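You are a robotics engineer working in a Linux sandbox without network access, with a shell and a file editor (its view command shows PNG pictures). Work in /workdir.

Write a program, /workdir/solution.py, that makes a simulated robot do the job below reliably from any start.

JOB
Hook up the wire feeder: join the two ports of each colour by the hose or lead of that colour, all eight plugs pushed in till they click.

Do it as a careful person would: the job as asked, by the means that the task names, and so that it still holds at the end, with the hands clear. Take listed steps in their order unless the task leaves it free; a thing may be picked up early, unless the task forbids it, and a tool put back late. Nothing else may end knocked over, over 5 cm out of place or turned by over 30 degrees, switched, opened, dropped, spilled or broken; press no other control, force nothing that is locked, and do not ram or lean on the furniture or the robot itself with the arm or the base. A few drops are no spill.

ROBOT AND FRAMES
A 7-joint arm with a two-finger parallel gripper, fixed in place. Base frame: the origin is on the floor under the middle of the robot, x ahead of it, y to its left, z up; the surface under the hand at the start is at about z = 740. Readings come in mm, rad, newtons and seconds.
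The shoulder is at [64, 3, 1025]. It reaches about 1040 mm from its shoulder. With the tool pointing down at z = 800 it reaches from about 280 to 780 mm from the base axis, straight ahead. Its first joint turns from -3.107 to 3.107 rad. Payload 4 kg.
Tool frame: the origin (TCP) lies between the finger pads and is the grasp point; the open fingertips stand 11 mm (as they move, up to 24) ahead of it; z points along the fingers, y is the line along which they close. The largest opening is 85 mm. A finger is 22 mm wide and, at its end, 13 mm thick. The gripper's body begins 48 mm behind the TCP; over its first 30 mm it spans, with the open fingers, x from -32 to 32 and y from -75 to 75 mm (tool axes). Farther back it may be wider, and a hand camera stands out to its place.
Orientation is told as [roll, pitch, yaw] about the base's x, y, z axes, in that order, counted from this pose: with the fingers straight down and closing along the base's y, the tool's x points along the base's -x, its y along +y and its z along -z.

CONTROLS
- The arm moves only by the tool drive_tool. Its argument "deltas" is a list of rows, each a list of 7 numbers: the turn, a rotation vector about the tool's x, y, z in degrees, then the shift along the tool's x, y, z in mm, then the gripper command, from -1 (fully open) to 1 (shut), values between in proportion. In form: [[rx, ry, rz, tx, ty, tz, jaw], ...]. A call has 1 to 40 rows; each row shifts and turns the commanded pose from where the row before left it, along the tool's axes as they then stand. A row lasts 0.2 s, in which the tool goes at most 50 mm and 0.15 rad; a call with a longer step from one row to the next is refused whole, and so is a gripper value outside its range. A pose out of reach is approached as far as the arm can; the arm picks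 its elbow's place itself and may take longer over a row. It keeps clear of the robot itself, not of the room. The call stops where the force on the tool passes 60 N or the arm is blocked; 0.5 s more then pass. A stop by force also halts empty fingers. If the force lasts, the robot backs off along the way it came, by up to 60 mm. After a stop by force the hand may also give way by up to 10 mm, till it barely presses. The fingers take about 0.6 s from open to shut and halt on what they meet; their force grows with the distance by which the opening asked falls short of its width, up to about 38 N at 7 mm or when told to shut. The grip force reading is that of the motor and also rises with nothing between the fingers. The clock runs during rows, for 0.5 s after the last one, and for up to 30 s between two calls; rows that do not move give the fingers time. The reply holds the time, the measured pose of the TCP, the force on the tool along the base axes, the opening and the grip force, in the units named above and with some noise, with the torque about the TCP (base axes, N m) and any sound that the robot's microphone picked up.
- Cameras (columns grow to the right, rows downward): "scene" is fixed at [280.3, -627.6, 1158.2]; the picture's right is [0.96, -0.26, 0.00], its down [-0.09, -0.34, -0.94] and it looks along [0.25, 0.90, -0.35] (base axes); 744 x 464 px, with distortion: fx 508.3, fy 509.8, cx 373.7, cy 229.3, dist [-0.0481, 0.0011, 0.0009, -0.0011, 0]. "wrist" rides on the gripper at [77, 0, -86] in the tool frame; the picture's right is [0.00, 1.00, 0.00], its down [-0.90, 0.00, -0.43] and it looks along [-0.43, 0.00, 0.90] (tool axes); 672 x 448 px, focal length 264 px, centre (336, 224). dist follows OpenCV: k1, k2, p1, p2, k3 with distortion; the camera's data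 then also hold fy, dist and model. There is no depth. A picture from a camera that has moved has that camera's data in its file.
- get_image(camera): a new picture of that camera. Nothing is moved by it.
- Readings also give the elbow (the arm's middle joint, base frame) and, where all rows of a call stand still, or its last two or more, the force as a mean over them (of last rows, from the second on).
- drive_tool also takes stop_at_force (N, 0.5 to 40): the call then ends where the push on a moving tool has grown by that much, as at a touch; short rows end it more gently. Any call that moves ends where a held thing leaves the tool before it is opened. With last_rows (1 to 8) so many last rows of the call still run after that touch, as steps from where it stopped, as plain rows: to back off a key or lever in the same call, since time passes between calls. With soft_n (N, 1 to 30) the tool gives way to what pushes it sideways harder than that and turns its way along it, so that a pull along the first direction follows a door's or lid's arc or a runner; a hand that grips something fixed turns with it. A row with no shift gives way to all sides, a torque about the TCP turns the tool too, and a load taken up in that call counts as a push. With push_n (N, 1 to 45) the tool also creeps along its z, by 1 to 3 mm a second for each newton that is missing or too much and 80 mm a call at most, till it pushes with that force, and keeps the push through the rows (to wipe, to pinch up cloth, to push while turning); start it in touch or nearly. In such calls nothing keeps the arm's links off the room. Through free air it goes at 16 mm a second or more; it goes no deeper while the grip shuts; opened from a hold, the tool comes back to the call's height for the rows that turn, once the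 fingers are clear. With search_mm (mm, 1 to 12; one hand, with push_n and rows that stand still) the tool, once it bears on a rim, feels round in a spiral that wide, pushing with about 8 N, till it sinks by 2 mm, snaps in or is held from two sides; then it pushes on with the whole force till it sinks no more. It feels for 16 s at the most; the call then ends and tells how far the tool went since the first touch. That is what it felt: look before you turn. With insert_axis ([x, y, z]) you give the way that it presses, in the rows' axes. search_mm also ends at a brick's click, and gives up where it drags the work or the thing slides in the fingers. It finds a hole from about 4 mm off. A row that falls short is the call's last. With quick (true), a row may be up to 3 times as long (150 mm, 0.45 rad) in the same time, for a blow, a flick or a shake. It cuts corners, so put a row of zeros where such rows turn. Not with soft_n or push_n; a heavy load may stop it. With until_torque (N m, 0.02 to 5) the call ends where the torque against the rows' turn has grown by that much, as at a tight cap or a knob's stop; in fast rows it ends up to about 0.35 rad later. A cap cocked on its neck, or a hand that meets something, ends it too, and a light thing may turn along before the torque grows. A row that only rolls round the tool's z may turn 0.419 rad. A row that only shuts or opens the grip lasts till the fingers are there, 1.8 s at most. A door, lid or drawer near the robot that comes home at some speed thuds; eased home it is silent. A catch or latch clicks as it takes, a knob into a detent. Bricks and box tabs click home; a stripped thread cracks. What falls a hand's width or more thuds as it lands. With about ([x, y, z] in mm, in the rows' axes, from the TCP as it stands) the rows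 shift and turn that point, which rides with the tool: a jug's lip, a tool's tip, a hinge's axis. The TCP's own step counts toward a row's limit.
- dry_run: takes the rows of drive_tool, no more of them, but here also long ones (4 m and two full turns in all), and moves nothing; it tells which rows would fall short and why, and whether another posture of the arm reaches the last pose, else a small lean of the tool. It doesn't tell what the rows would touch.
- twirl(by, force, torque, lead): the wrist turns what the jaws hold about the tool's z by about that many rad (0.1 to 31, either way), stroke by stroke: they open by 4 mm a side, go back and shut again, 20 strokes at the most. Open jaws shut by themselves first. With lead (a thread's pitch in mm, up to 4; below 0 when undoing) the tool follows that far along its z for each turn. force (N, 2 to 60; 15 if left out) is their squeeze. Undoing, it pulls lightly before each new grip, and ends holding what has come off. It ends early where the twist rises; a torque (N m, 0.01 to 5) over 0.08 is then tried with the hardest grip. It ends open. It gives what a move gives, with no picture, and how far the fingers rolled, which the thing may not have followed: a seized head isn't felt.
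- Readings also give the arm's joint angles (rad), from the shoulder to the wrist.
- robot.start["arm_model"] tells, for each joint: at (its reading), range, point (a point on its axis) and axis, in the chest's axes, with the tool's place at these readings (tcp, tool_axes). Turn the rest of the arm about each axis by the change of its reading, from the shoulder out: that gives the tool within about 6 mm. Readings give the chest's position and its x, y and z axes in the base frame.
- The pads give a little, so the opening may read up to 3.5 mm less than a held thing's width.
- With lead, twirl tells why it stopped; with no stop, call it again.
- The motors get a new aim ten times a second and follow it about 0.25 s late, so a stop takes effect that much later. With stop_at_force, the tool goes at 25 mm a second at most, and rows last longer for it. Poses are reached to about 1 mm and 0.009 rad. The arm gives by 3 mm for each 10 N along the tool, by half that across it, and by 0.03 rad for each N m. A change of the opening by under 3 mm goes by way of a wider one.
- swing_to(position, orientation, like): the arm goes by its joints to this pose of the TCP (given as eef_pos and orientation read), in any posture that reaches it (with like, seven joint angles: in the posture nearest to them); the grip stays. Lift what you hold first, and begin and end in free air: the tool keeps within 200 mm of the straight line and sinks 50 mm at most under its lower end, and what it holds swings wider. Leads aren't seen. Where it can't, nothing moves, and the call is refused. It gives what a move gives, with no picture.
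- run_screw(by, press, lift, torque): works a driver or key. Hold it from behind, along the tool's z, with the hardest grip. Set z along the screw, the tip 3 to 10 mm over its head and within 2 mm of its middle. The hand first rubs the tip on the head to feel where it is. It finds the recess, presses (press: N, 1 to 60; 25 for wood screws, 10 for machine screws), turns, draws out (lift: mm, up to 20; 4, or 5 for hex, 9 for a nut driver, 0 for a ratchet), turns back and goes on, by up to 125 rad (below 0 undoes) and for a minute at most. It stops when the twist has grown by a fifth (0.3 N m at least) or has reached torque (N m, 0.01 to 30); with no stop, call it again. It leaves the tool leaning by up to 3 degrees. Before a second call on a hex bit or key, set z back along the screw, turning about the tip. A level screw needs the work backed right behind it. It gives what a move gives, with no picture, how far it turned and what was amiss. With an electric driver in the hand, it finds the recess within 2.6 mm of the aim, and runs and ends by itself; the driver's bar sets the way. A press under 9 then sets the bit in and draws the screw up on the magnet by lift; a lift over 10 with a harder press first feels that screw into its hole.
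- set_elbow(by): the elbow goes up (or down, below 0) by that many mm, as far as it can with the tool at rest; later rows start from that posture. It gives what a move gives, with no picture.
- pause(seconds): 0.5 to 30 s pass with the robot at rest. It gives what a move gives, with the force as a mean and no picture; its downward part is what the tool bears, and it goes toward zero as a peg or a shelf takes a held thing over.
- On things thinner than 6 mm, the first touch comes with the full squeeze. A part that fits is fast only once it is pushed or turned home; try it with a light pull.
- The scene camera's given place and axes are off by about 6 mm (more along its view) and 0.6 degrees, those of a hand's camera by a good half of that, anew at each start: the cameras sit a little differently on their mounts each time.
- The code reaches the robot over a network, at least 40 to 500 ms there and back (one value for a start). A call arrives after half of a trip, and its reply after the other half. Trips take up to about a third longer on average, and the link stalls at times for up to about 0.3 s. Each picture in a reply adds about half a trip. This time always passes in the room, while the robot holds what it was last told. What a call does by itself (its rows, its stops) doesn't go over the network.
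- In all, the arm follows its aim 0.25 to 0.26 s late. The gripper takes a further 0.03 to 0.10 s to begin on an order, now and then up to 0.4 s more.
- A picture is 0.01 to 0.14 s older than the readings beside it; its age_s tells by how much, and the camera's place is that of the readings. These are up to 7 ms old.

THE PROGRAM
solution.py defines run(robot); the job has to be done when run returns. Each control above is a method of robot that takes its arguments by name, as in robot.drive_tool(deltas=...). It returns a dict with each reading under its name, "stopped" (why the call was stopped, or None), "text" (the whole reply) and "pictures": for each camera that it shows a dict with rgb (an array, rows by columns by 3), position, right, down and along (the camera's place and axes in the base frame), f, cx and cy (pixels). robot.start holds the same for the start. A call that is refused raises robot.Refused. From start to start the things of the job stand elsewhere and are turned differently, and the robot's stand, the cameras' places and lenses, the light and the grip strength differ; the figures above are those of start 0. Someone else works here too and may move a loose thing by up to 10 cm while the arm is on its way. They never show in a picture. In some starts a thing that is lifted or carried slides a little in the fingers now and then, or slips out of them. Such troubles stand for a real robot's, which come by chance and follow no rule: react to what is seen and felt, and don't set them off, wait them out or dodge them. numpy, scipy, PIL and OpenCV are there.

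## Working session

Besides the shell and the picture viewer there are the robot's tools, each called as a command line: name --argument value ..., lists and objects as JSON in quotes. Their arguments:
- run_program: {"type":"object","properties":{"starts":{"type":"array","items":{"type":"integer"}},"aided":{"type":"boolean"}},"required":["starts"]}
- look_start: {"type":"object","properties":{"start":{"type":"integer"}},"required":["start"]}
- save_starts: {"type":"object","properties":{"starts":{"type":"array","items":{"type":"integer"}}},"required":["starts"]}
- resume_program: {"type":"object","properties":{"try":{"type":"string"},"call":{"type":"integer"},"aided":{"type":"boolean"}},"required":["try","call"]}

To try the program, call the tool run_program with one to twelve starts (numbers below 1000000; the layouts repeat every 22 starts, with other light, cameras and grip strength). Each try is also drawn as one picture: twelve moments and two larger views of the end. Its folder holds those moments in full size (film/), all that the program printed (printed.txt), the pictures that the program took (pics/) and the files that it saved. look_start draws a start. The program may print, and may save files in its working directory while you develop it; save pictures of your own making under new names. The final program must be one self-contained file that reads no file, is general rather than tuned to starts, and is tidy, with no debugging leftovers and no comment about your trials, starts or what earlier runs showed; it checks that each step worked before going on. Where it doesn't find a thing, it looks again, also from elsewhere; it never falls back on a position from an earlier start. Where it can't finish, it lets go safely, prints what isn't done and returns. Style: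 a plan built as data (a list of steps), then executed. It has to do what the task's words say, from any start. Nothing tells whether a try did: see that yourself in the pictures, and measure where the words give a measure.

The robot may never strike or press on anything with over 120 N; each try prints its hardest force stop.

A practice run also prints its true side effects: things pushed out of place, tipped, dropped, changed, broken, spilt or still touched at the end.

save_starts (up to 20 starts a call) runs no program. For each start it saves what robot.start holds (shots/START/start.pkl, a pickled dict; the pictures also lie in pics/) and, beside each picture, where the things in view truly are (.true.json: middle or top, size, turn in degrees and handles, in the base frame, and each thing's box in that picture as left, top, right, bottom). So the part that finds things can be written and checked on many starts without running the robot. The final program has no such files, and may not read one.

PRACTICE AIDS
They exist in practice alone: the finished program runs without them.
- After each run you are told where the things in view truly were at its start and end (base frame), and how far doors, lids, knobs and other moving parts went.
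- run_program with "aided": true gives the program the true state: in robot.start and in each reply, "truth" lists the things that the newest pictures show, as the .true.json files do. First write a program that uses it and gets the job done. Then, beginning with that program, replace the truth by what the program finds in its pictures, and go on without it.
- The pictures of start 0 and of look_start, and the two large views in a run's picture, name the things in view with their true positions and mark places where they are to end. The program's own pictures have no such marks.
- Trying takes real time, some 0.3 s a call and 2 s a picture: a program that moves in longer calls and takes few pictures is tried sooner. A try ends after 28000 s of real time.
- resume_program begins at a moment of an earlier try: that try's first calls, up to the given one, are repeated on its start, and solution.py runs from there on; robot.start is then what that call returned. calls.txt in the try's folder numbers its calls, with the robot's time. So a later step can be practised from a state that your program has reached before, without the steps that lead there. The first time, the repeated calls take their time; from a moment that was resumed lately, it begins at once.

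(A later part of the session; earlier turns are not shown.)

run_program --starts '[0,2,3,4,6,7,8,9,10,11,13,14]'

```text
start 0: the program ran to its end; ended at 567 s after 321 calls; force stops 0; side effects: none; picture: runs/021_start0/film.png
truly, at the start (base frame, mm): red water hose middle [627.0, 301.0, 744.0]; red hose plug middle [643.0, 462.0, 749.0], turned -1.0 degrees; red hose plug middle [585.0, 144.0, 749.0], turned 160.0 degrees; blue water hose middle [542.0, 497.0, 744.0]; blue hose plug middle [587.0, 685.0, 749.0], turned -8.0 degrees; blue hose plug middle [533.0, 305.0, 749.0], turned 177.0 degrees; green gas hose middle [515.0, 43.0, 744.0]; green hose plug middle [483.0, 203.0, 749.0], turned 13.0 degrees; green hose plug middle [556.0, -114.0, 749.0], turned -167.0 degrees; yellow control lead middle [442.0, 26.0, 744.0]; yellow plug middle [413.0, 216.0, 749.0], turned 13.0 degrees; yellow plug middle [503.0, -158.0, 749.0], turned -167.0 degrees
truly, at the end (base frame, mm): red water hose middle [547.0, 322.0, 769.0]; red hose plug middle [637.0, 365.0, 780.0], turned -90.0 degrees; red hose plug middle [637.0, 287.0, 780.0], turned -89.0 degrees; blue water hose middle [541.0, 331.0, 767.0]; blue hose plug middle [637.0, 425.0, 780.0], turned -90.0 degrees; blue hose plug middle [637.0, 229.0, 780.0], turned -91.0 degrees; green gas hose middle [547.0, 79.0, 768.0]; green hose plug middle [637.0, 113.0, 780.0], turned -90.0 degrees; green hose plug middle [637.0, 40.0, 780.0], turned -90.0 degrees; yellow control lead middle [542.0, 66.0, 771.0]; yellow plug middle [637.0, 171.0, 780.0], turned -89.0 degrees; yellow plug middle [637.0, -40.0, 780.0], turned -91.0 degrees
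[321] All eight plugs are in.

start 2: the program ran to its end; ended at 776 s after 393 calls; force stops 0; side effects: none; picture: runs/021_start2/film.png
truly, at the start (base frame, mm): red water hose middle [593.0, 437.0, 744.0]; red hose plug middle [576.0, 598.0, 749.0], turned 8.0 degrees; red hose plug middle [620.0, 276.0, 749.0], turned -172.0 degrees; blue water hose middle [502.0, 466.0, 744.0]; blue hose plug middle [489.0, 659.0, 749.0], turned 9.0 degrees; blue hose plug middle [547.0, 278.0, 749.0], turned -171.0 degrees; green gas hose middle [628.0, -33.0, 744.0]; green hose plug middle [625.0, 129.0, 749.0], turned 2.0 degrees; green hose plug middle [639.0, -196.0, 749.0], turned -178.0 degrees; yellow control lead middle [430.0, -36.0, 744.0]; yellow plug middle [461.0, 155.0, 749.0], turned -5.0 degrees; yellow plug middle [430.0, -229.0, 749.0], turned 175.0 degrees
truly, at the end (base frame, mm): red water hose middle [547.0, 326.0, 770.0]; red hose plug middle [638.0, 365.0, 780.0], turned -90.0 degrees; red hose plug middle [637.0, 287.0, 779.0], turned -90.0 degrees; blue water hose middle [541.0, 327.0, 767.0]; blue hose plug middle [638.0, 425.0, 780.0], turned -90.0 degrees; blue hose plug middle [638.0, 229.0, 780.0], turned -90.0 degrees; green gas hose middle [547.0, 79.0, 768.0]; green hose plug middle [637.0, 113.0, 780.0], turned -91.0 degrees; green hose plug middle [637.0, 40.0, 780.0], turned -90.0 degrees; yellow control lead middle [542.0, 65.0, 771.0]; yellow plug middle [637.0, 170.0, 780.0], turned -89.0 degrees; yellow plug middle [637.0, -40.0, 780.0], turned -90.0 degrees
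[393] All eight plugs are in.

start 3: the program ran to its end; ended at 977 s after 516 calls; force stops 0; side effects: none; picture: runs/021_start3/film.png
truly, at the start (base frame, mm): red water hose middle [599.0, 323.0, 744.0]; red hose plug middle [590.0, 485.0, 749.0], turned 5.0 degrees; red hose plug middle [618.0, 161.0, 749.0], turned -175.0 degrees; blue water hose middle [479.0, 398.0, 744.0]; blue hose plug middle [538.0, 582.0, 749.0], turned -13.0 degrees; blue hose plug middle [451.0, 207.0, 749.0], turned 167.0 degrees; green gas hose middle [601.0, -30.0, 744.0]; green hose plug middle [571.0, 130.0, 749.0], turned 12.0 degrees; green hose plug middle [639.0, -188.0, 749.0], turned -168.0 degrees; yellow control lead middle [486.0, -82.0, 744.0]; yellow plug middle [509.0, 110.0, 749.0], turned -2.0 degrees; yellow plug middle [495.0, -275.0, 749.0], turned 178.0 degrees
truly, at the end (base frame, mm): red water hose middle [548.0, 328.0, 766.0]; red hose plug middle [637.0, 365.0, 780.0], turned -91.0 degrees; red hose plug middle [637.0, 286.0, 780.0], turned -89.0 degrees; blue water hose middle [541.0, 327.0, 767.0]; blue hose plug middle [638.0, 425.0, 780.0], turned -90.0 degrees; blue hose plug middle [637.0, 229.0, 780.0], turned -91.0 degrees; green gas hose middle [547.0, 79.0, 768.0]; green hose plug middle [637.0, 113.0, 780.0], turned -90.0 degrees; green hose plug middle [637.0, 40.0, 780.0], turned -90.0 degrees; yellow control lead middle [542.0, 65.0, 771.0]; yellow plug middle [637.0, 170.0, 780.0], turned -89.0 degrees; yellow plug middle [637.0, -40.0, 780.0], turned -91.0 degrees
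[516] All eight plugs are in.

start 4: the program ran to its end; ended at 585 s after 329 calls; force stops 0; side effects: none; picture: runs/021_start4/film.png
truly, at the start (base frame, mm): red water hose middle [553.0, 362.0, 744.0]; red hose plug middle [540.0, 524.0, 749.0], turned 6.0 degrees; red hose plug middle [576.0, 201.0, 749.0], turned -174.0 degrees; blue water hose middle [473.0, 448.0, 744.0]; blue hose plug middle [465.0, 641.0, 749.0], turned 7.0 degrees; blue hose plug middle [513.0, 259.0, 749.0], turned -173.0 degrees; green gas hose middle [498.0, 108.0, 744.0]; green hose plug middle [454.0, 265.0, 749.0], turned 17.0 degrees; green hose plug middle [550.0, -46.0, 749.0], turned -163.0 degrees; yellow control lead middle [498.0, -62.0, 744.0]; yellow plug middle [469.0, 129.0, 749.0], turned 14.0 degrees; yellow plug middle [559.0, -246.0, 749.0], turned -167.0 degrees
truly, at the end (base frame, mm): red water hose middle [547.0, 324.0, 772.0]; red hose plug middle [638.0, 365.0, 780.0], turned -90.0 degrees; red hose plug middle [638.0, 287.0, 780.0], turned -90.0 degrees; blue water hose middle [541.0, 327.0, 768.0]; blue hose plug middle [638.0, 425.0, 780.0], turned -90.0 degrees; blue hose plug middle [637.0, 229.0, 780.0], turned -91.0 degrees; green gas hose middle [547.0, 79.0, 768.0]; green hose plug middle [637.0, 113.0, 780.0], turned -91.0 degrees; green hose plug middle [637.0, 40.0, 780.0], turned -90.0 degrees; yellow control lead middle [542.0, 65.0, 771.0]; yellow plug middle [638.0, 171.0, 780.0], turned -89.0 degrees; yellow plug middle [637.0, -40.0, 780.0], turned -91.0 degrees
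[329] All eight plugs are in.

start 6: the program ran to its end; ended at 683 s after 394 calls; force stops 0; side effects: none; picture: runs/021_start6/film.png
truly, at the start (base frame, mm): red water hose middle [362.0, 264.0, 744.0]; red hose plug middle [299.0, 414.0, 749.0], turned 24.0 degrees; red hose plug middle [433.0, 118.0, 749.0], turned -156.0 degrees; blue water hose middle [212.0, 324.0, 744.0]; blue hose plug middle [89.0, 473.0, 749.0], turned 45.0 degrees; blue hose plug middle [359.0, 198.0, 749.0], turned -136.0 degrees; green gas hose middle [709.0, 124.0, 744.0]; green hose plug middle [578.0, 221.0, 749.0], turned 55.0 degrees; green hose plug middle [844.0, 35.0, 749.0], turned -125.0 degrees; yellow control lead middle [614.0, 172.0, 746.0]; yellow plug middle [451.0, 278.0, 749.0], turned 62.0 degrees; yellow plug middle [792.0, 99.0, 749.0], turned -118.0 degrees
truly, at the end (base frame, mm): red water hose middle [369.0, 333.0, 772.0]; red hose plug middle [405.0, 426.0, 780.0], turned -45.0 degrees; red hose plug middle [460.0, 371.0, 780.0], turned -45.0 degrees; blue water hose middle [363.0, 330.0, 768.0]; blue hose plug middle [362.0, 468.0, 780.0], turned -45.0 degrees; blue hose plug middle [500.0, 330.0, 780.0], turned -46.0 degrees; green gas hose middle [543.0, 159.0, 768.0]; green hose plug middle [583.0, 248.0, 780.0], turned -45.0 degrees; green hose plug middle [635.0, 196.0, 780.0], turned -45.0 degrees; yellow control lead middle [551.0, 150.0, 770.0]; yellow plug middle [542.0, 289.0, 780.0], turned 135.0 degrees; yellow plug middle [691.0, 140.0, 780.0], turned 135.0 degrees
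[394] All eight plugs are in.

start 7: the program ran to its end; ended at 578 s after 312 calls; force stops 0; side effects: none; picture: runs/021_start7/film.png
truly, at the start (base frame, mm): red water hose middle [572.0, 444.0, 744.0]; red hose plug middle [617.0, 600.0, 749.0], turned -14.0 degrees; red hose plug middle [536.0, 285.0, 749.0], turned 166.0 degrees; blue water hose middle [404.0, 374.0, 744.0]; blue hose plug middle [436.0, 565.0, 749.0], turned -5.0 degrees; blue hose plug middle [405.0, 181.0, 749.0], turned 175.0 degrees; green gas hose middle [537.0, -53.0, 744.0]; green hose plug middle [564.0, 107.0, 749.0], turned -8.0 degrees; green hose plug middle [519.0, -215.0, 749.0], turned 172.0 degrees; yellow control lead middle [430.0, -37.0, 744.0]; yellow plug middle [485.0, 148.0, 749.0], turned -12.0 degrees; yellow plug middle [406.0, -229.0, 749.0], turned 168.0 degrees
truly, at the end (base frame, mm): red water hose middle [497.0, 324.0, 771.0]; red hose plug middle [588.0, 365.0, 780.0], turned -90.0 degrees; red hose plug middle [587.0, 286.0, 780.0], turned -89.0 degrees; blue water hose middle [491.0, 327.0, 767.0]; blue hose plug middle [588.0, 425.0, 780.0], turned -90.0 degrees; blue hose plug middle [587.0, 229.0, 780.0], turned -91.0 degrees; green gas hose middle [497.0, 78.0, 768.0]; green hose plug middle [587.0, 113.0, 780.0], turned -90.0 degrees; green hose plug middle [587.0, 39.0, 780.0], turned -89.0 degrees; yellow control lead middle [492.0, 66.0, 771.0]; yellow plug middle [587.0, 170.0, 780.0], turned -89.0 degrees; yellow plug middle [587.0, -40.0, 780.0], turned -91.0 degrees
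[312] All eight plugs are in.

start 8: the program ran to its end; ended at 676 s after 364 calls; force stops 0; side effects: none; picture: runs/021_start8/film.png
truly, at the start (base frame, mm): red water hose middle [614.0, 376.0, 744.0]; red hose plug middle [664.0, 531.0, 749.0], turned -16.0 degrees; red hose plug middle [573.0, 219.0, 749.0], turned 164.0 degrees; blue water hose middle [401.0, 331.0, 744.0]; blue hose plug middle [425.0, 523.0, 749.0], turned -2.0 degrees; blue hose plug middle [410.0, 138.0, 749.0], turned 178.0 degrees; green gas hose middle [486.0, 4.0, 744.0]; green hose plug middle [491.0, 166.0, 749.0], turned 0.0 degrees; green hose plug middle [491.0, -159.0, 749.0], turned 180.0 degrees; yellow control lead middle [620.0, -15.0, 744.0]; yellow plug middle [623.0, 178.0, 749.0], turned 4.0 degrees; yellow plug middle [649.0, -206.0, 749.0], turned -176.0 degrees
truly, at the end (base frame, mm): red water hose middle [547.0, 325.0, 772.0]; red hose plug middle [637.0, 365.0, 780.0], turned -90.0 degrees; red hose plug middle [637.0, 287.0, 780.0], turned -90.0 degrees; blue water hose middle [540.0, 327.0, 768.0]; blue hose plug middle [637.0, 425.0, 780.0], turned -90.0 degrees; blue hose plug middle [637.0, 229.0, 780.0], turned -91.0 degrees; green gas hose middle [547.0, 79.0, 768.0]; green hose plug middle [637.0, 113.0, 780.0], turned -90.0 degrees; green hose plug middle [637.0, 40.0, 780.0], turned -90.0 degrees; yellow control lead middle [542.0, 65.0, 771.0]; yellow plug middle [637.0, 171.0, 780.0], turned -89.0 degrees; yellow plug middle [637.0, -40.0, 780.0], turned -90.0 degrees
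[364] All eight plugs are in.

start 9: the program ran to its end; ended at 845 s after 477 calls; force stops 0; side effects: none; picture: runs/021_start9/film.png
truly, at the start (base frame, mm): red water hose middle [577.0, 449.0, 744.0]; red hose plug middle [574.0, 612.0, 749.0], turned 3.0 degrees; red hose plug middle [589.0, 287.0, 749.0], turned -177.0 degrees; blue water hose middle [474.0, 436.0, 744.0]; blue hose plug middle [435.0, 625.0, 749.0], turned 17.0 degrees; blue hose plug middle [544.0, 256.0, 749.0], turned -164.0 degrees; green gas hose middle [620.0, -65.0, 744.0]; green hose plug middle [608.0, 97.0, 749.0], turned 6.0 degrees; green hose plug middle [641.0, -226.0, 749.0], turned -174.0 degrees; yellow control lead middle [472.0, 80.0, 744.0]; yellow plug middle [436.0, 270.0, 749.0], turned 16.0 degrees; yellow plug middle [539.0, -101.0, 749.0], turned -164.0 degrees
truly, at the end (base frame, mm): red water hose middle [546.0, 325.0, 770.0]; red hose plug middle [636.0, 365.0, 779.0], turned -91.0 degrees; red hose plug middle [638.0, 286.0, 780.0], turned -90.0 degrees; blue water hose middle [541.0, 327.0, 766.0]; blue hose plug middle [638.0, 425.0, 780.0], turned -90.0 degrees; blue hose plug middle [637.0, 229.0, 780.0], turned -91.0 degrees; green gas hose middle [548.0, 71.0, 765.0]; green hose plug middle [637.0, 113.0, 780.0], turned -91.0 degrees; green hose plug middle [637.0, 39.0, 780.0], turned -88.0 degrees; yellow control lead middle [543.0, 65.0, 767.0]; yellow plug middle [637.0, 170.0, 780.0], turned -89.0 degrees; yellow plug middle [637.0, -40.0, 780.0], turned -91.0 degrees
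[477] All eight plugs are in.

start 10: the program ran to its end; ended at 798 s after 365 calls; force stops 0; side effects: none; picture: runs/021_start10/film.png
truly, at the start (base frame, mm): red water hose middle [348.0, 394.0, 744.0]; red hose plug middle [245.0, 519.0, 749.0], turned 41.0 degrees; red hose plug middle [460.0, 276.0, 749.0], turned -139.0 degrees; blue water hose middle [283.0, 297.0, 744.0]; blue hose plug middle [165.0, 450.0, 749.0], turned 43.0 degrees; blue hose plug middle [426.0, 167.0, 749.0], turned -137.0 degrees; green gas hose middle [652.0, 115.0, 744.0]; green hose plug middle [539.0, 232.0, 749.0], turned 45.0 degrees; green hose plug middle [770.0, 3.0, 749.0], turned -135.0 degrees; yellow control lead middle [518.0, 46.0, 744.0]; yellow plug middle [367.0, 167.0, 749.0], turned 56.0 degrees; yellow plug middle [686.0, -49.0, 749.0], turned -124.0 degrees
truly, at the end (base frame, mm): red water hose middle [369.0, 333.0, 771.0]; red hose plug middle [405.0, 426.0, 780.0], turned -45.0 degrees; red hose plug middle [460.0, 371.0, 780.0], turned -45.0 degrees; blue water hose middle [363.0, 331.0, 768.0]; blue hose plug middle [362.0, 468.0, 780.0], turned -45.0 degrees; blue hose plug middle [500.0, 330.0, 780.0], turned -46.0 degrees; green gas hose middle [542.0, 159.0, 768.0]; green hose plug middle [583.0, 248.0, 780.0], turned -45.0 degrees; green hose plug middle [633.0, 194.0, 780.0], turned -45.0 degrees; yellow control lead middle [550.0, 146.0, 772.0]; yellow plug middle [542.0, 288.0, 780.0], turned -44.0 degrees; yellow plug middle [691.0, 140.0, 780.0], turned -45.0 degrees
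[365] All eight plugs are in.

start 11: the program ran to its end; ended at 1256 s after 724 calls; force stops 0; side effects: none; picture: runs/021_start11/film.png
truly, at the start (base frame, mm): red water hose middle [641.0, 456.0, 744.0]; red hose plug middle [688.0, 611.0, 749.0], turned -15.0 degrees; red hose plug middle [603.0, 298.0, 749.0], turned 165.0 degrees; blue water hose middle [432.0, 347.0, 744.0]; blue hose plug middle [499.0, 529.0, 749.0], turned -15.0 degrees; blue hose plug middle [396.0, 158.0, 749.0], turned 165.0 degrees; green gas hose middle [602.0, 2.0, 744.0]; green hose plug middle [581.0, 163.0, 749.0], turned 9.0 degrees; green hose plug middle [632.0, -158.0, 749.0], turned -171.0 degrees; yellow control lead middle [467.0, 78.0, 744.0]; yellow plug middle [465.0, 271.0, 749.0], turned 6.0 degrees; yellow plug middle [502.0, -112.0, 749.0], turned -175.0 degrees
truly, at the end (base frame, mm): red water hose middle [726.0, 666.0, 744.0]; red hose plug middle [798.0, 812.0, 749.0], turned -25.0 degrees; red hose plug middle [660.0, 517.0, 749.0], turned 154.0 degrees; blue water hose middle [541.0, 327.0, 766.0]; blue hose plug middle [638.0, 425.0, 780.0], turned -90.0 degrees; blue hose plug middle [638.0, 229.0, 780.0], turned -91.0 degrees; green gas hose middle [547.0, 79.0, 768.0]; green hose plug middle [637.0, 113.0, 780.0], turned -91.0 degrees; green hose plug middle [637.0, 40.0, 780.0], turned -90.0 degrees; yellow control lead middle [541.0, 65.0, 770.0]; yellow plug middle [637.0, 170.0, 780.0], turned -89.0 degrees; yellow plug middle [637.0, -40.0, 780.0], turned -91.0 degrees
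[724] Not done: no plug in these ports: red, red.

start 13: the program ran to its end; ended at 828 s after 372 calls; force stops 0; side effects: none; picture: runs/021_start13/film.png
truly, at the start (base frame, mm): red water hose middle [581.0, 456.0, 744.0]; red hose plug middle [568.0, 618.0, 749.0], turned 6.0 degrees; red hose plug middle [603.0, 295.0, 749.0], turned -174.0 degrees; blue water hose middle [488.0, 470.0, 744.0]; blue hose plug middle [503.0, 663.0, 749.0], turned 0.0 degrees; blue hose plug middle [506.0, 278.0, 749.0], turned -180.0 degrees; green gas hose middle [563.0, 3.0, 744.0]; green hose plug middle [570.0, 166.0, 749.0], turned -1.0 degrees; green hose plug middle [565.0, -159.0, 749.0], turned 179.0 degrees; yellow control lead middle [493.0, -67.0, 744.0]; yellow plug middle [452.0, 121.0, 749.0], turned 17.0 degrees; yellow plug middle [564.0, -247.0, 749.0], turned -163.0 degrees
truly, at the end (base frame, mm): red water hose middle [547.0, 325.0, 773.0]; red hose plug middle [637.0, 365.0, 780.0], turned -90.0 degrees; red hose plug middle [637.0, 287.0, 780.0], turned -89.0 degrees; blue water hose middle [541.0, 328.0, 770.0]; blue hose plug middle [637.0, 425.0, 780.0], turned -90.0 degrees; blue hose plug middle [637.0, 229.0, 780.0], turned -91.0 degrees; green gas hose middle [547.0, 79.0, 768.0]; green hose plug middle [637.0, 113.0, 780.0], turned -91.0 degrees; green hose plug middle [637.0, 40.0, 780.0], turned -90.0 degrees; yellow control lead middle [542.0, 65.0, 771.0]; yellow plug middle [637.0, 170.0, 780.0], turned -89.0 degrees; yellow plug middle [637.0, -40.0, 780.0], turned -91.0 degrees
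[372] All eight plugs are in.

start 14: the program ran to its end; ended at 712 s after 348 calls; force stops 0; side effects: none; picture: runs/021_start14/film.png
truly, at the start (base frame, mm): red water hose middle [586.0, 373.0, 744.0]; red hose plug middle [611.0, 534.0, 749.0], turned -7.0 degrees; red hose plug middle [570.0, 211.0, 749.0], turned 173.0 degrees; blue water hose middle [474.0, 468.0, 744.0]; blue hose plug middle [502.0, 659.0, 749.0], turned -4.0 degrees; blue hose plug middle [478.0, 275.0, 749.0], turned 176.0 degrees; green gas hose middle [527.0, 0.0, 744.0]; green hose plug middle [470.0, 153.0, 749.0], turned 22.0 degrees; green hose plug middle [592.0, -149.0, 749.0], turned -158.0 degrees; yellow control lead middle [601.0, -63.0, 744.0]; yellow plug middle [626.0, 128.0, 749.0], turned -3.0 degrees; yellow plug middle [607.0, -257.0, 749.0], turned 177.0 degrees
truly, at the end (base frame, mm): red water hose middle [547.0, 324.0, 771.0]; red hose plug middle [638.0, 365.0, 780.0], turned -90.0 degrees; red hose plug middle [638.0, 287.0, 780.0], turned -90.0 degrees; blue water hose middle [541.0, 327.0, 767.0]; blue hose plug middle [638.0, 425.0, 780.0], turned -90.0 degrees; blue hose plug middle [637.0, 229.0, 780.0], turned -91.0 degrees; green gas hose middle [547.0, 79.0, 769.0]; green hose plug middle [637.0, 113.0, 780.0], turned -90.0 degrees; green hose plug middle [637.0, 40.0, 780.0], turned -90.0 degrees; yellow control lead middle [542.0, 70.0, 772.0]; yellow plug middle [638.0, 171.0, 780.0], turned -90.0 degrees; yellow plug middle [637.0, -40.0, 780.0], turned -90.0 degrees
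[348] All eight plugs are in.
```

```bash
cd /workdir; for d in runs/021_*; do echo "$d $(grep -c '] plug_in' $d/log.txt) takes $(grep -c 'perch., True' $d/log.txt) perch $(grep -c '] shift' $d/log.txt) shifts $(grep -c '] rake' $d/log.txt) rakes $(grep -c thud $d/log.txt) thuds"; grep '>>' $d/log.txt | grep -v -e 'seat ' -e 'All eight' | cut -c1-110 | head -8; done
```

```text
runs/021_start0 8 takes 3 perch 1 shifts 0 rakes 0 thuds
runs/021_start10 9 takes 2 perch 3 shifts 0 rakes 0 thuds
[150 324s] >> connect: the red plug does not lie as it was charted
runs/021_start11 6 takes 0 perch 5 shifts 1 rakes 0 thuds
[49 101s] >> clear_of_panel: the red hose does not lie as it was charted
[67 129s] >> connect: there is no place to take hold of the red lead
[83 154s] >> connect: there is no place to take hold of the red lead
[99 179s] >> connect: there is no place to take hold of the red lead
[115 204s] >> connect: there is no place to take hold of the red lead
[131 229s] >> connect: there is no place to take hold of the red lead
[147 254s] >> connect: there is no place to take hold of the red lead
[163 279s] >> connect: there is no place to take hold of the red lead
runs/021_start13 9 takes 2 perch 3 shifts 0 rakes 0 thuds
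[37 84s] >> connect: something is under the fingers beside the red plug
runs/021_start14 8 takes 1 perch 3 shifts 0 rakes 0 thuds
runs/021_start2 12 takes 2 perch 2 shifts 1 rakes 0 thuds
[30 78s] >> connect: the green plug does not lie as it was charted
[42 99s] >> connect: the green plug does not lie as it was charted
[54 120s] >> connect: the green plug does not lie as it was charted
[233 463s] >> connect: something is under the fingers beside the blue plug
runs/021_start3 8 takes 1 perch 12 shifts 0 rakes 0 thuds
[212 396s] >> connect: the arm was stopped on its way
[232 433s] >> connect: the arm was stopped on its way
[253 472s] >> connect: the arm was stopped on its way
runs/021_start4 8 takes 2 perch 2 shifts 0 rakes 0 thuds
runs/021_start6 12 takes 3 perch 1 shifts 1 rakes 0 thuds
[30 60s] >> connect: the green plug does not lie as it was charted
[42 77s] >> connect: the green plug does not lie as it was charted
[180 311s] >> connect: the arm was stopped on its way
[212 366s] >> connect: the red plug is askew in the fingers
runs/021_start7 8 takes 2 perch 2 shifts 0 rakes 0 thuds
runs/021_start8 8 takes 0 perch 4 shifts 0 rakes 0 thuds
runs/021_start9 8 takes 1 perch 10 shifts 0 rakes 0 thuds
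[151 273s] >> connect: the green lead does not come to lie where its plug can be gripped
[167 303s] >> connect: the arm was stopped on its way
[186 335s] >> connect: the arm was stopped on its way
```

```bash
cd /workdir; wc -l src/*.py; cat src/00_head.py src/10_arm.py src/20_view.py
```

```text
   67 src/00_head.py
  176 src/10_arm.py
   73 src/20_view.py
  142 src/30_panel.py
   87 src/40_plug.py
  141 src/50_chart.py
  229 src/55_planner.py
  369 src/60_job.py
   43 src/70_plan.py
 1327 total
"""Hook up the wire feeder: join the two ports of each colour by the lead of that colour.

Lengths are in mm, angles in degrees and forces in N. Places are in the robot's base frame,
or in the panel's: s along the row of ports, d out from its face, z up from the floor.
"""
import functools
import itertools
from collections import namedtuple

import cv2
import numpy as np
from scipy import ndimage
from scipy.optimize import least_squares
from scipy.spatial import KDTree
from scipy.spatial.transform import Rotation

COLOURS = ("red", "green", "blue", "yellow")
UP = np.array([0.0, 0.0, 1.0])

# The equipment. A plug's place is the middle of its coloured barrel.
BENCH_Z = 740.0
PORT_HEIGHT = 40.0
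BLOCK_HEIGHT = 86.0
RING_RADIUS = 20.0
BARREL_RADIUS = 9.0
BARREL_HALF = 13.0
BOOT_END = 24.0
NOSE_END = 34.0
HOSE_RADIUS = 3.5
SEATED_D = 18.5
LEAD_LENGTH = {"red": 320.0, "green": 320.0, "blue": 380.0, "yellow": 380.0}


class Trouble(Exception):
    """A step did not work out. It may be tried again after a new look."""


def unit(vector):
    return np.asarray(vector, float) / np.linalg.norm(vector)


def distance(a, b):
    return np.linalg.norm(a - b, axis=-1)


def wrap(angle):
    return (angle + 180.0) % 360.0 - 180.0


def heading(yaw):
    """The level unit vector of a yaw."""
    return np.array([np.cos(np.radians(yaw)), np.sin(np.radians(yaw)), 0.0])


def yaw_of(vector):
    return float(np.degrees(np.arctan2(vector[1], vector[0])))


def at_height(point, z):
    return np.array([point[0], point[1], z])


def grid(*axes):
    """All points that have their coordinates from these lists."""
    return np.array(list(itertools.product(*axes)), float)


# ---------------------------------------------------------------------------------- the arm

TOOL_DOWN = np.diag([-1.0, 1.0, -1.0])
WIDE_OPEN = 85.0
UPPER_ARM = 421.0
FOREARM = 314.0
WRIST_LENGTH = 309.0
WRIST_REACH = 720.0
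INNER_REACH = 300.0
LEAST_BEND = 7.0
WINDING = (-142.0, 195.0)


class Pose(namedtuple("Pose", "at yaw tilt")):
    """A pose of the TCP. The camera trails behind the yaw; a tilt swings the fingers forward.

    The yaw is not wrapped: it also tells how far the wrist is wound.
    """

    @property
    def axes(self):
        return Rotation.from_euler("yz", [-self.tilt, self.yaw], degrees=True).as_matrix() @ TOOL_DOWN

    def shifted(self, by):
        return Pose(self.at + by, self.yaw, self.tilt)

    def towards(self, other, share):
        return Pose(*(a + (b - a) * share for a, b in zip(self, other)))


def fingertip(width):
    """How far the fingertips stand ahead of the TCP. They swing forward as they close."""
    return float(np.sqrt(57.5 ** 2 - (width / 2 - 5.5) ** 2)) - 33.0


@functools.cache
def hand_points(width):
    """Points on the outside of the hand, in the tool's axes, with the fingers that far open."""
    behind = np.arange(2.0, 175.0, 6.0)
    pad = width / 2
    depth = np.interp(behind, [0, 34, 40, 70, 72, 104, 108], [11, 11, 19, 19, 32, 32, 55])
    breadth = np.interp(behind, [0, 34, 54, 80, 108], [pad + 13, pad + 19, pad + 31, max(58, pad + 31), 72])
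    rims = [[(min(x, 15), y, z), (0, y, z), (x, min(y, pad + 20), z), (x, 0, z)]
            for x, y, z in zip(depth, breadth, fingertip(width) - behind)]
    quarter = np.vstack(rims)
    half = np.vstack([quarter, quarter * [-1, 1, 1], grid((60, 85, 110), (0, 25), (-75, -100, -125))])
    return np.vstack([half, half * [1, -1, 1]])


class Arm:
    """Turns poses into rows for drive_tool and keeps the newest readings."""

    def __init__(self, robot):
        self.robot = robot
        self.width = WIDE_OPEN
        self.yaw = 0.0
        self.shoulder = np.add(robot.start["chest position"], robot.start["arm_model"]["point"][0]) * [1, 1, 0]
        self.shoulder[2] = robot.start["chest position"][2]
        self.note(robot.start)

    def note(self, reply, aim=None):
        """Takes in a reply; aim is the pose that the call was to end at."""
        self.reply = reply
        self.at = np.array(reply["eef_pos"], float)
        self.axes = Rotation.from_euler("xyz", reply["orientation"]).as_matrix() @ TOOL_DOWN
        near = self.yaw if aim is None else aim.yaw
        self.yaw = near + wrap(yaw_of(self.axes[:, 1]) - 90.0 - near)
        self.tilt = float(np.degrees(np.arctan2(self.axes[:, 2] @ heading(self.yaw), -self.axes[2, 2])))
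        self.aim_at, self.aim_axes = self.at, self.axes
        if aim is not None and not reply["stopped"] and np.linalg.norm(aim.at - self.at) < 10:
            # The commanded pose cannot be read: it lies between the one asked and the one reached.
            half = Rotation.from_matrix(aim.axes @ self.axes.T).as_rotvec() / 2
            self.aim_at = (aim.at + self.at) / 2
            self.aim_axes = Rotation.from_rotvec(half).as_matrix() @ self.axes
        return reply

    @property
    def pose(self):
        return Pose(self.at, self.yaw, self.tilt)

    @property
    def opening(self):
        return self.reply["opening"]

    @property
    def force(self):
        return np.array(self.reply.get("mean force", self.reply["force"]), float)

    @property
    def clicked(self):
        return bool(self.reply.get("heard"))

    @property
    def jaw(self):
        return 1.0 - 2.0 * self.width / WIDE_OPEN

    def reaches(self, pose):
        """Tells whether the wrist gets there, can be wound that far, and stays bent so that it does not flip."""
        fingers = pose.axes[:, 2]
        wrist = pose.at - WRIST_LENGTH * fingers - self.shoulder
        span = np.linalg.norm(wrist)
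        if span > WRIST_REACH or np.hypot(*pose.at[:2]) < INNER_REACH:
            return False
        forearm = np.arccos(min(1.0, (span ** 2 + FOREARM ** 2 - UPPER_ARM ** 2) / (2 * span * FOREARM)))
        return (np.degrees(np.arccos(fingers @ wrist / span) - forearm) > LEAST_BEND
                and WINDING[0] < pose.yaw - yaw_of(pose.at - self.shoulder) < WINDING[1])

    @property
    def turned_over(self):
        return self.reply["joint angles"][5] < 0

    def wound(self, at, yaw):
        """A yaw as the wrist has to be wound for it at a place."""
        middle = yaw_of(at - self.shoulder) + np.mean(WINDING)
        return middle + wrap(yaw - middle)

    def still(self, count=1):
        return [[0.0] * 6 + [self.jaw]] * count

    def rows(self, poses):
        at, axes, rows = self.aim_at, self.aim_axes, []
        for pose in poses:
            turn = Rotation.from_matrix(axes.T @ pose.axes).as_rotvec(degrees=True)
            rows.append([float(value) for value in (*turn, *(axes.T @ (pose.at - at)), self.jaw)])
            at, axes = pose.at, pose.axes
        return rows

    def between(self, way, step, turn):
        """The poses of a way, one for each row."""
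        poses, last = [], self.pose
        for pose in way:
            turned = np.hypot(pose.yaw - last.yaw, pose.tilt - last.tilt)
            count = int(max(np.linalg.norm(pose.at - last.at) / step, turned / turn)) + 1
            poses += [last.towards(pose, (index + 1) / count) for index in range(count)]
            last = pose
        return poses

    def move(self, *way, step=38.0, turn=6.5, guard=None):
        """Goes along the poses. With guard it stops at that much force. Tells whether it arrived."""
        poses = self.between(way, step, turn)
        options = {"stop_at_force": guard} if guard else {}
        while poses:
            count = max(1, sum(abs(pose.yaw - self.yaw) < 170 for pose in poses[:39]))
            part, poses = poses[:count], poses[count:]
            self.note(self.robot.drive_tool(deltas=self.rows(part) + self.still(), **options), part[-1])
            if self.reply["stopped"] or np.linalg.norm(self.at - part[-1].at) > 15:
                return False
        return True

    def go(self, *way, **options):
        """A move that has to arrive."""
        if not self.move(*way, **options):
            raise Trouble("the arm was stopped on its way" if self.reply["stopped"] else "the arm fell short")

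    def settle(self, pose):
        """Takes up what is left of the way to a pose."""
        for _ in range(3):
            if distance(self.at, pose.at) > 0.7:
                self.go(pose)

    def grip(self, width):
        self.width = width
        self.note(self.robot.drive_tool(deltas=self.still()))

    def swing(self, pose, like):
        orientation = Rotation.from_matrix(pose.axes @ TOOL_DOWN).as_euler("xyz")
        self.yaw = pose.yaw
        self.note(self.robot.swing_to(position=pose.at.tolist(), orientation=orientation.tolist(), like=like))


# The hand camera has to trail the fingers, and there the wrist's last joint is at its stop
# unless the wrist is turned over. That is done from a pose with the wrist nearly straight.
STRAIGHT_WRIST = (Pose(np.array([560.0, 100.0, 1170.0]), 10.0, 57.0), [0.8, -0.15, 0.55, 2.0, 0.55, 0.28, 2.55])
HOME = (Pose(np.array([480.0, 200.0, 1050.0]), 10.0, 10.0), [-0.23, 0.45, -1.07, 1.53, -2.6, -1.27, -0.73])


# ------------------------------------------------------------------------------ the pictures

# For each colour: the middle and half width of its hues, and its least saturation.
HUES = {"red": (0, 18, 0.42), "green": (137, 27, 0.38), "blue": (221, 16, 0.50), "yellow": (53, 13, 0.54)}
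# For each colour: a mix of red, green and blue that is high on it and low on all that is near it.
CONTRAST = {"red": (1.0, -1.0, 0.0), "green": (-1.0, 1.0, 0.0), "blue": (-0.5, -0.5, 1.0), "yellow": (0.5, 0.7, -1.5)}


class View:
    """A picture of the hand camera. The mount corrects the camera's shift, turn and focal length."""

    def __init__(self, picture, mount, opening):
        self.rgb, self.opening = picture["rgb"], opening
        self.centre = np.array([picture["cx"], picture["cy"]], float)
        axes = np.column_stack([picture[name] for name in ("right", "down", "along")])
        self.given = (np.array(picture["position"], float), Rotation.from_matrix(axes).as_matrix(), picture["f"])
        self.remount(mount)
        hsv = cv2.cvtColor(cv2.GaussianBlur(self.rgb.astype(np.float32), (0, 0), 0.6), cv2.COLOR_RGB2HSV)
        hue, saturation, self.value = hsv[..., 0], hsv[..., 1], hsv[..., 2]
        self.masks = {colour: (np.abs(wrap(hue - middle)) < half) & (saturation > least) & (self.value > 35)
                      for colour, (middle, half, least) in HUES.items()}
        self.wood = (hue > 20) & (hue < 85) & (saturation > 0.08) & (saturation < 0.5) & (self.value > 45)

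    def remount(self, mount):
        at, axes, focal = self.given
        self.at = at + axes @ mount[:3]
        self.axes = axes @ Rotation.from_rotvec(mount[3:6], degrees=True).as_matrix()
        self.focal = focal + mount[6]

    def project(self, points):
        local = (points - self.at) @ self.axes
        return self.centre + self.focal * local[..., :2] / np.maximum(local[..., 2:], 1.0)

    def cast(self, pixels, origin, normal):
        """Where the pixels' rays meet a plane."""
        flat = (np.asarray(pixels, float) - self.centre) / self.focal
        rays = np.concatenate([flat, np.ones_like(flat[..., :1])], -1) @ self.axes.T
        return self.at + rays * (((origin - self.at) @ normal) / (rays @ normal))[..., None]

    def clear(self, pixels):
        """Tells for each pixel whether it is in the picture and not on the hand."""
        across, row = np.abs(pixels[..., 0] - self.centre[0]), pixels[..., 1]
        below = row - self.centre[1] - 18 - 0.15 * self.opening
        finger = (below > 0) & (across > 0.97 * self.opening - 6) & (across < 1.15 * self.opening + 40 + 1.6 * below)
        return (across < self.centre[0] - 4) & (row > 3) & (below < 90) & ~finger

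    def chroma(self, colour):
        """The contrast of a colour with light and shade taken out."""
        return 250 * self.contrast(colour) / (cv2.GaussianBlur(self.rgb.sum(2, np.float32), (0, 0), 0.7) + 40)

    def contrast(self, colour):
        return cv2.GaussianBlur(self.rgb.astype(np.float32) @ np.float32(CONTRAST[colour]), (0, 0), 0.7)


def sample(image, pixels):
    return ndimage.map_coordinates(image, [pixels[..., 1], pixels[..., 0]], output=float, order=1, cval=0.0)


def find_edges(image, pixels, outward, reach):
    """For each pixel, the place within reach along its normal where the image falls most steeply.

    Gives the places and how far the image falls there (0 where there is no edge).
    """
    offsets = np.arange(-reach - 1.0, reach + 1.01, 0.5)
    profiles = sample(image, pixels[:, None] + outward[:, None] * offsets[:, None])
    fall = profiles[:, :-4] - profiles[:, 4:]
    each, best = np.arange(len(pixels)), fall.argmax(1)
    inner = np.clip(best, 1, fall.shape[1] - 2)
    before, peak, after = (fall[each, inner + shift] for shift in (-1, 0, 1))
    fine = np.clip((before - after) / np.minimum(2 * (before - 2 * peak + after), -1e-6), -1, 1)
    return pixels + outward * (offsets[inner + 2] + 0.5 * fine)[:, None], np.where(best == inner, peak, 0.0)
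```

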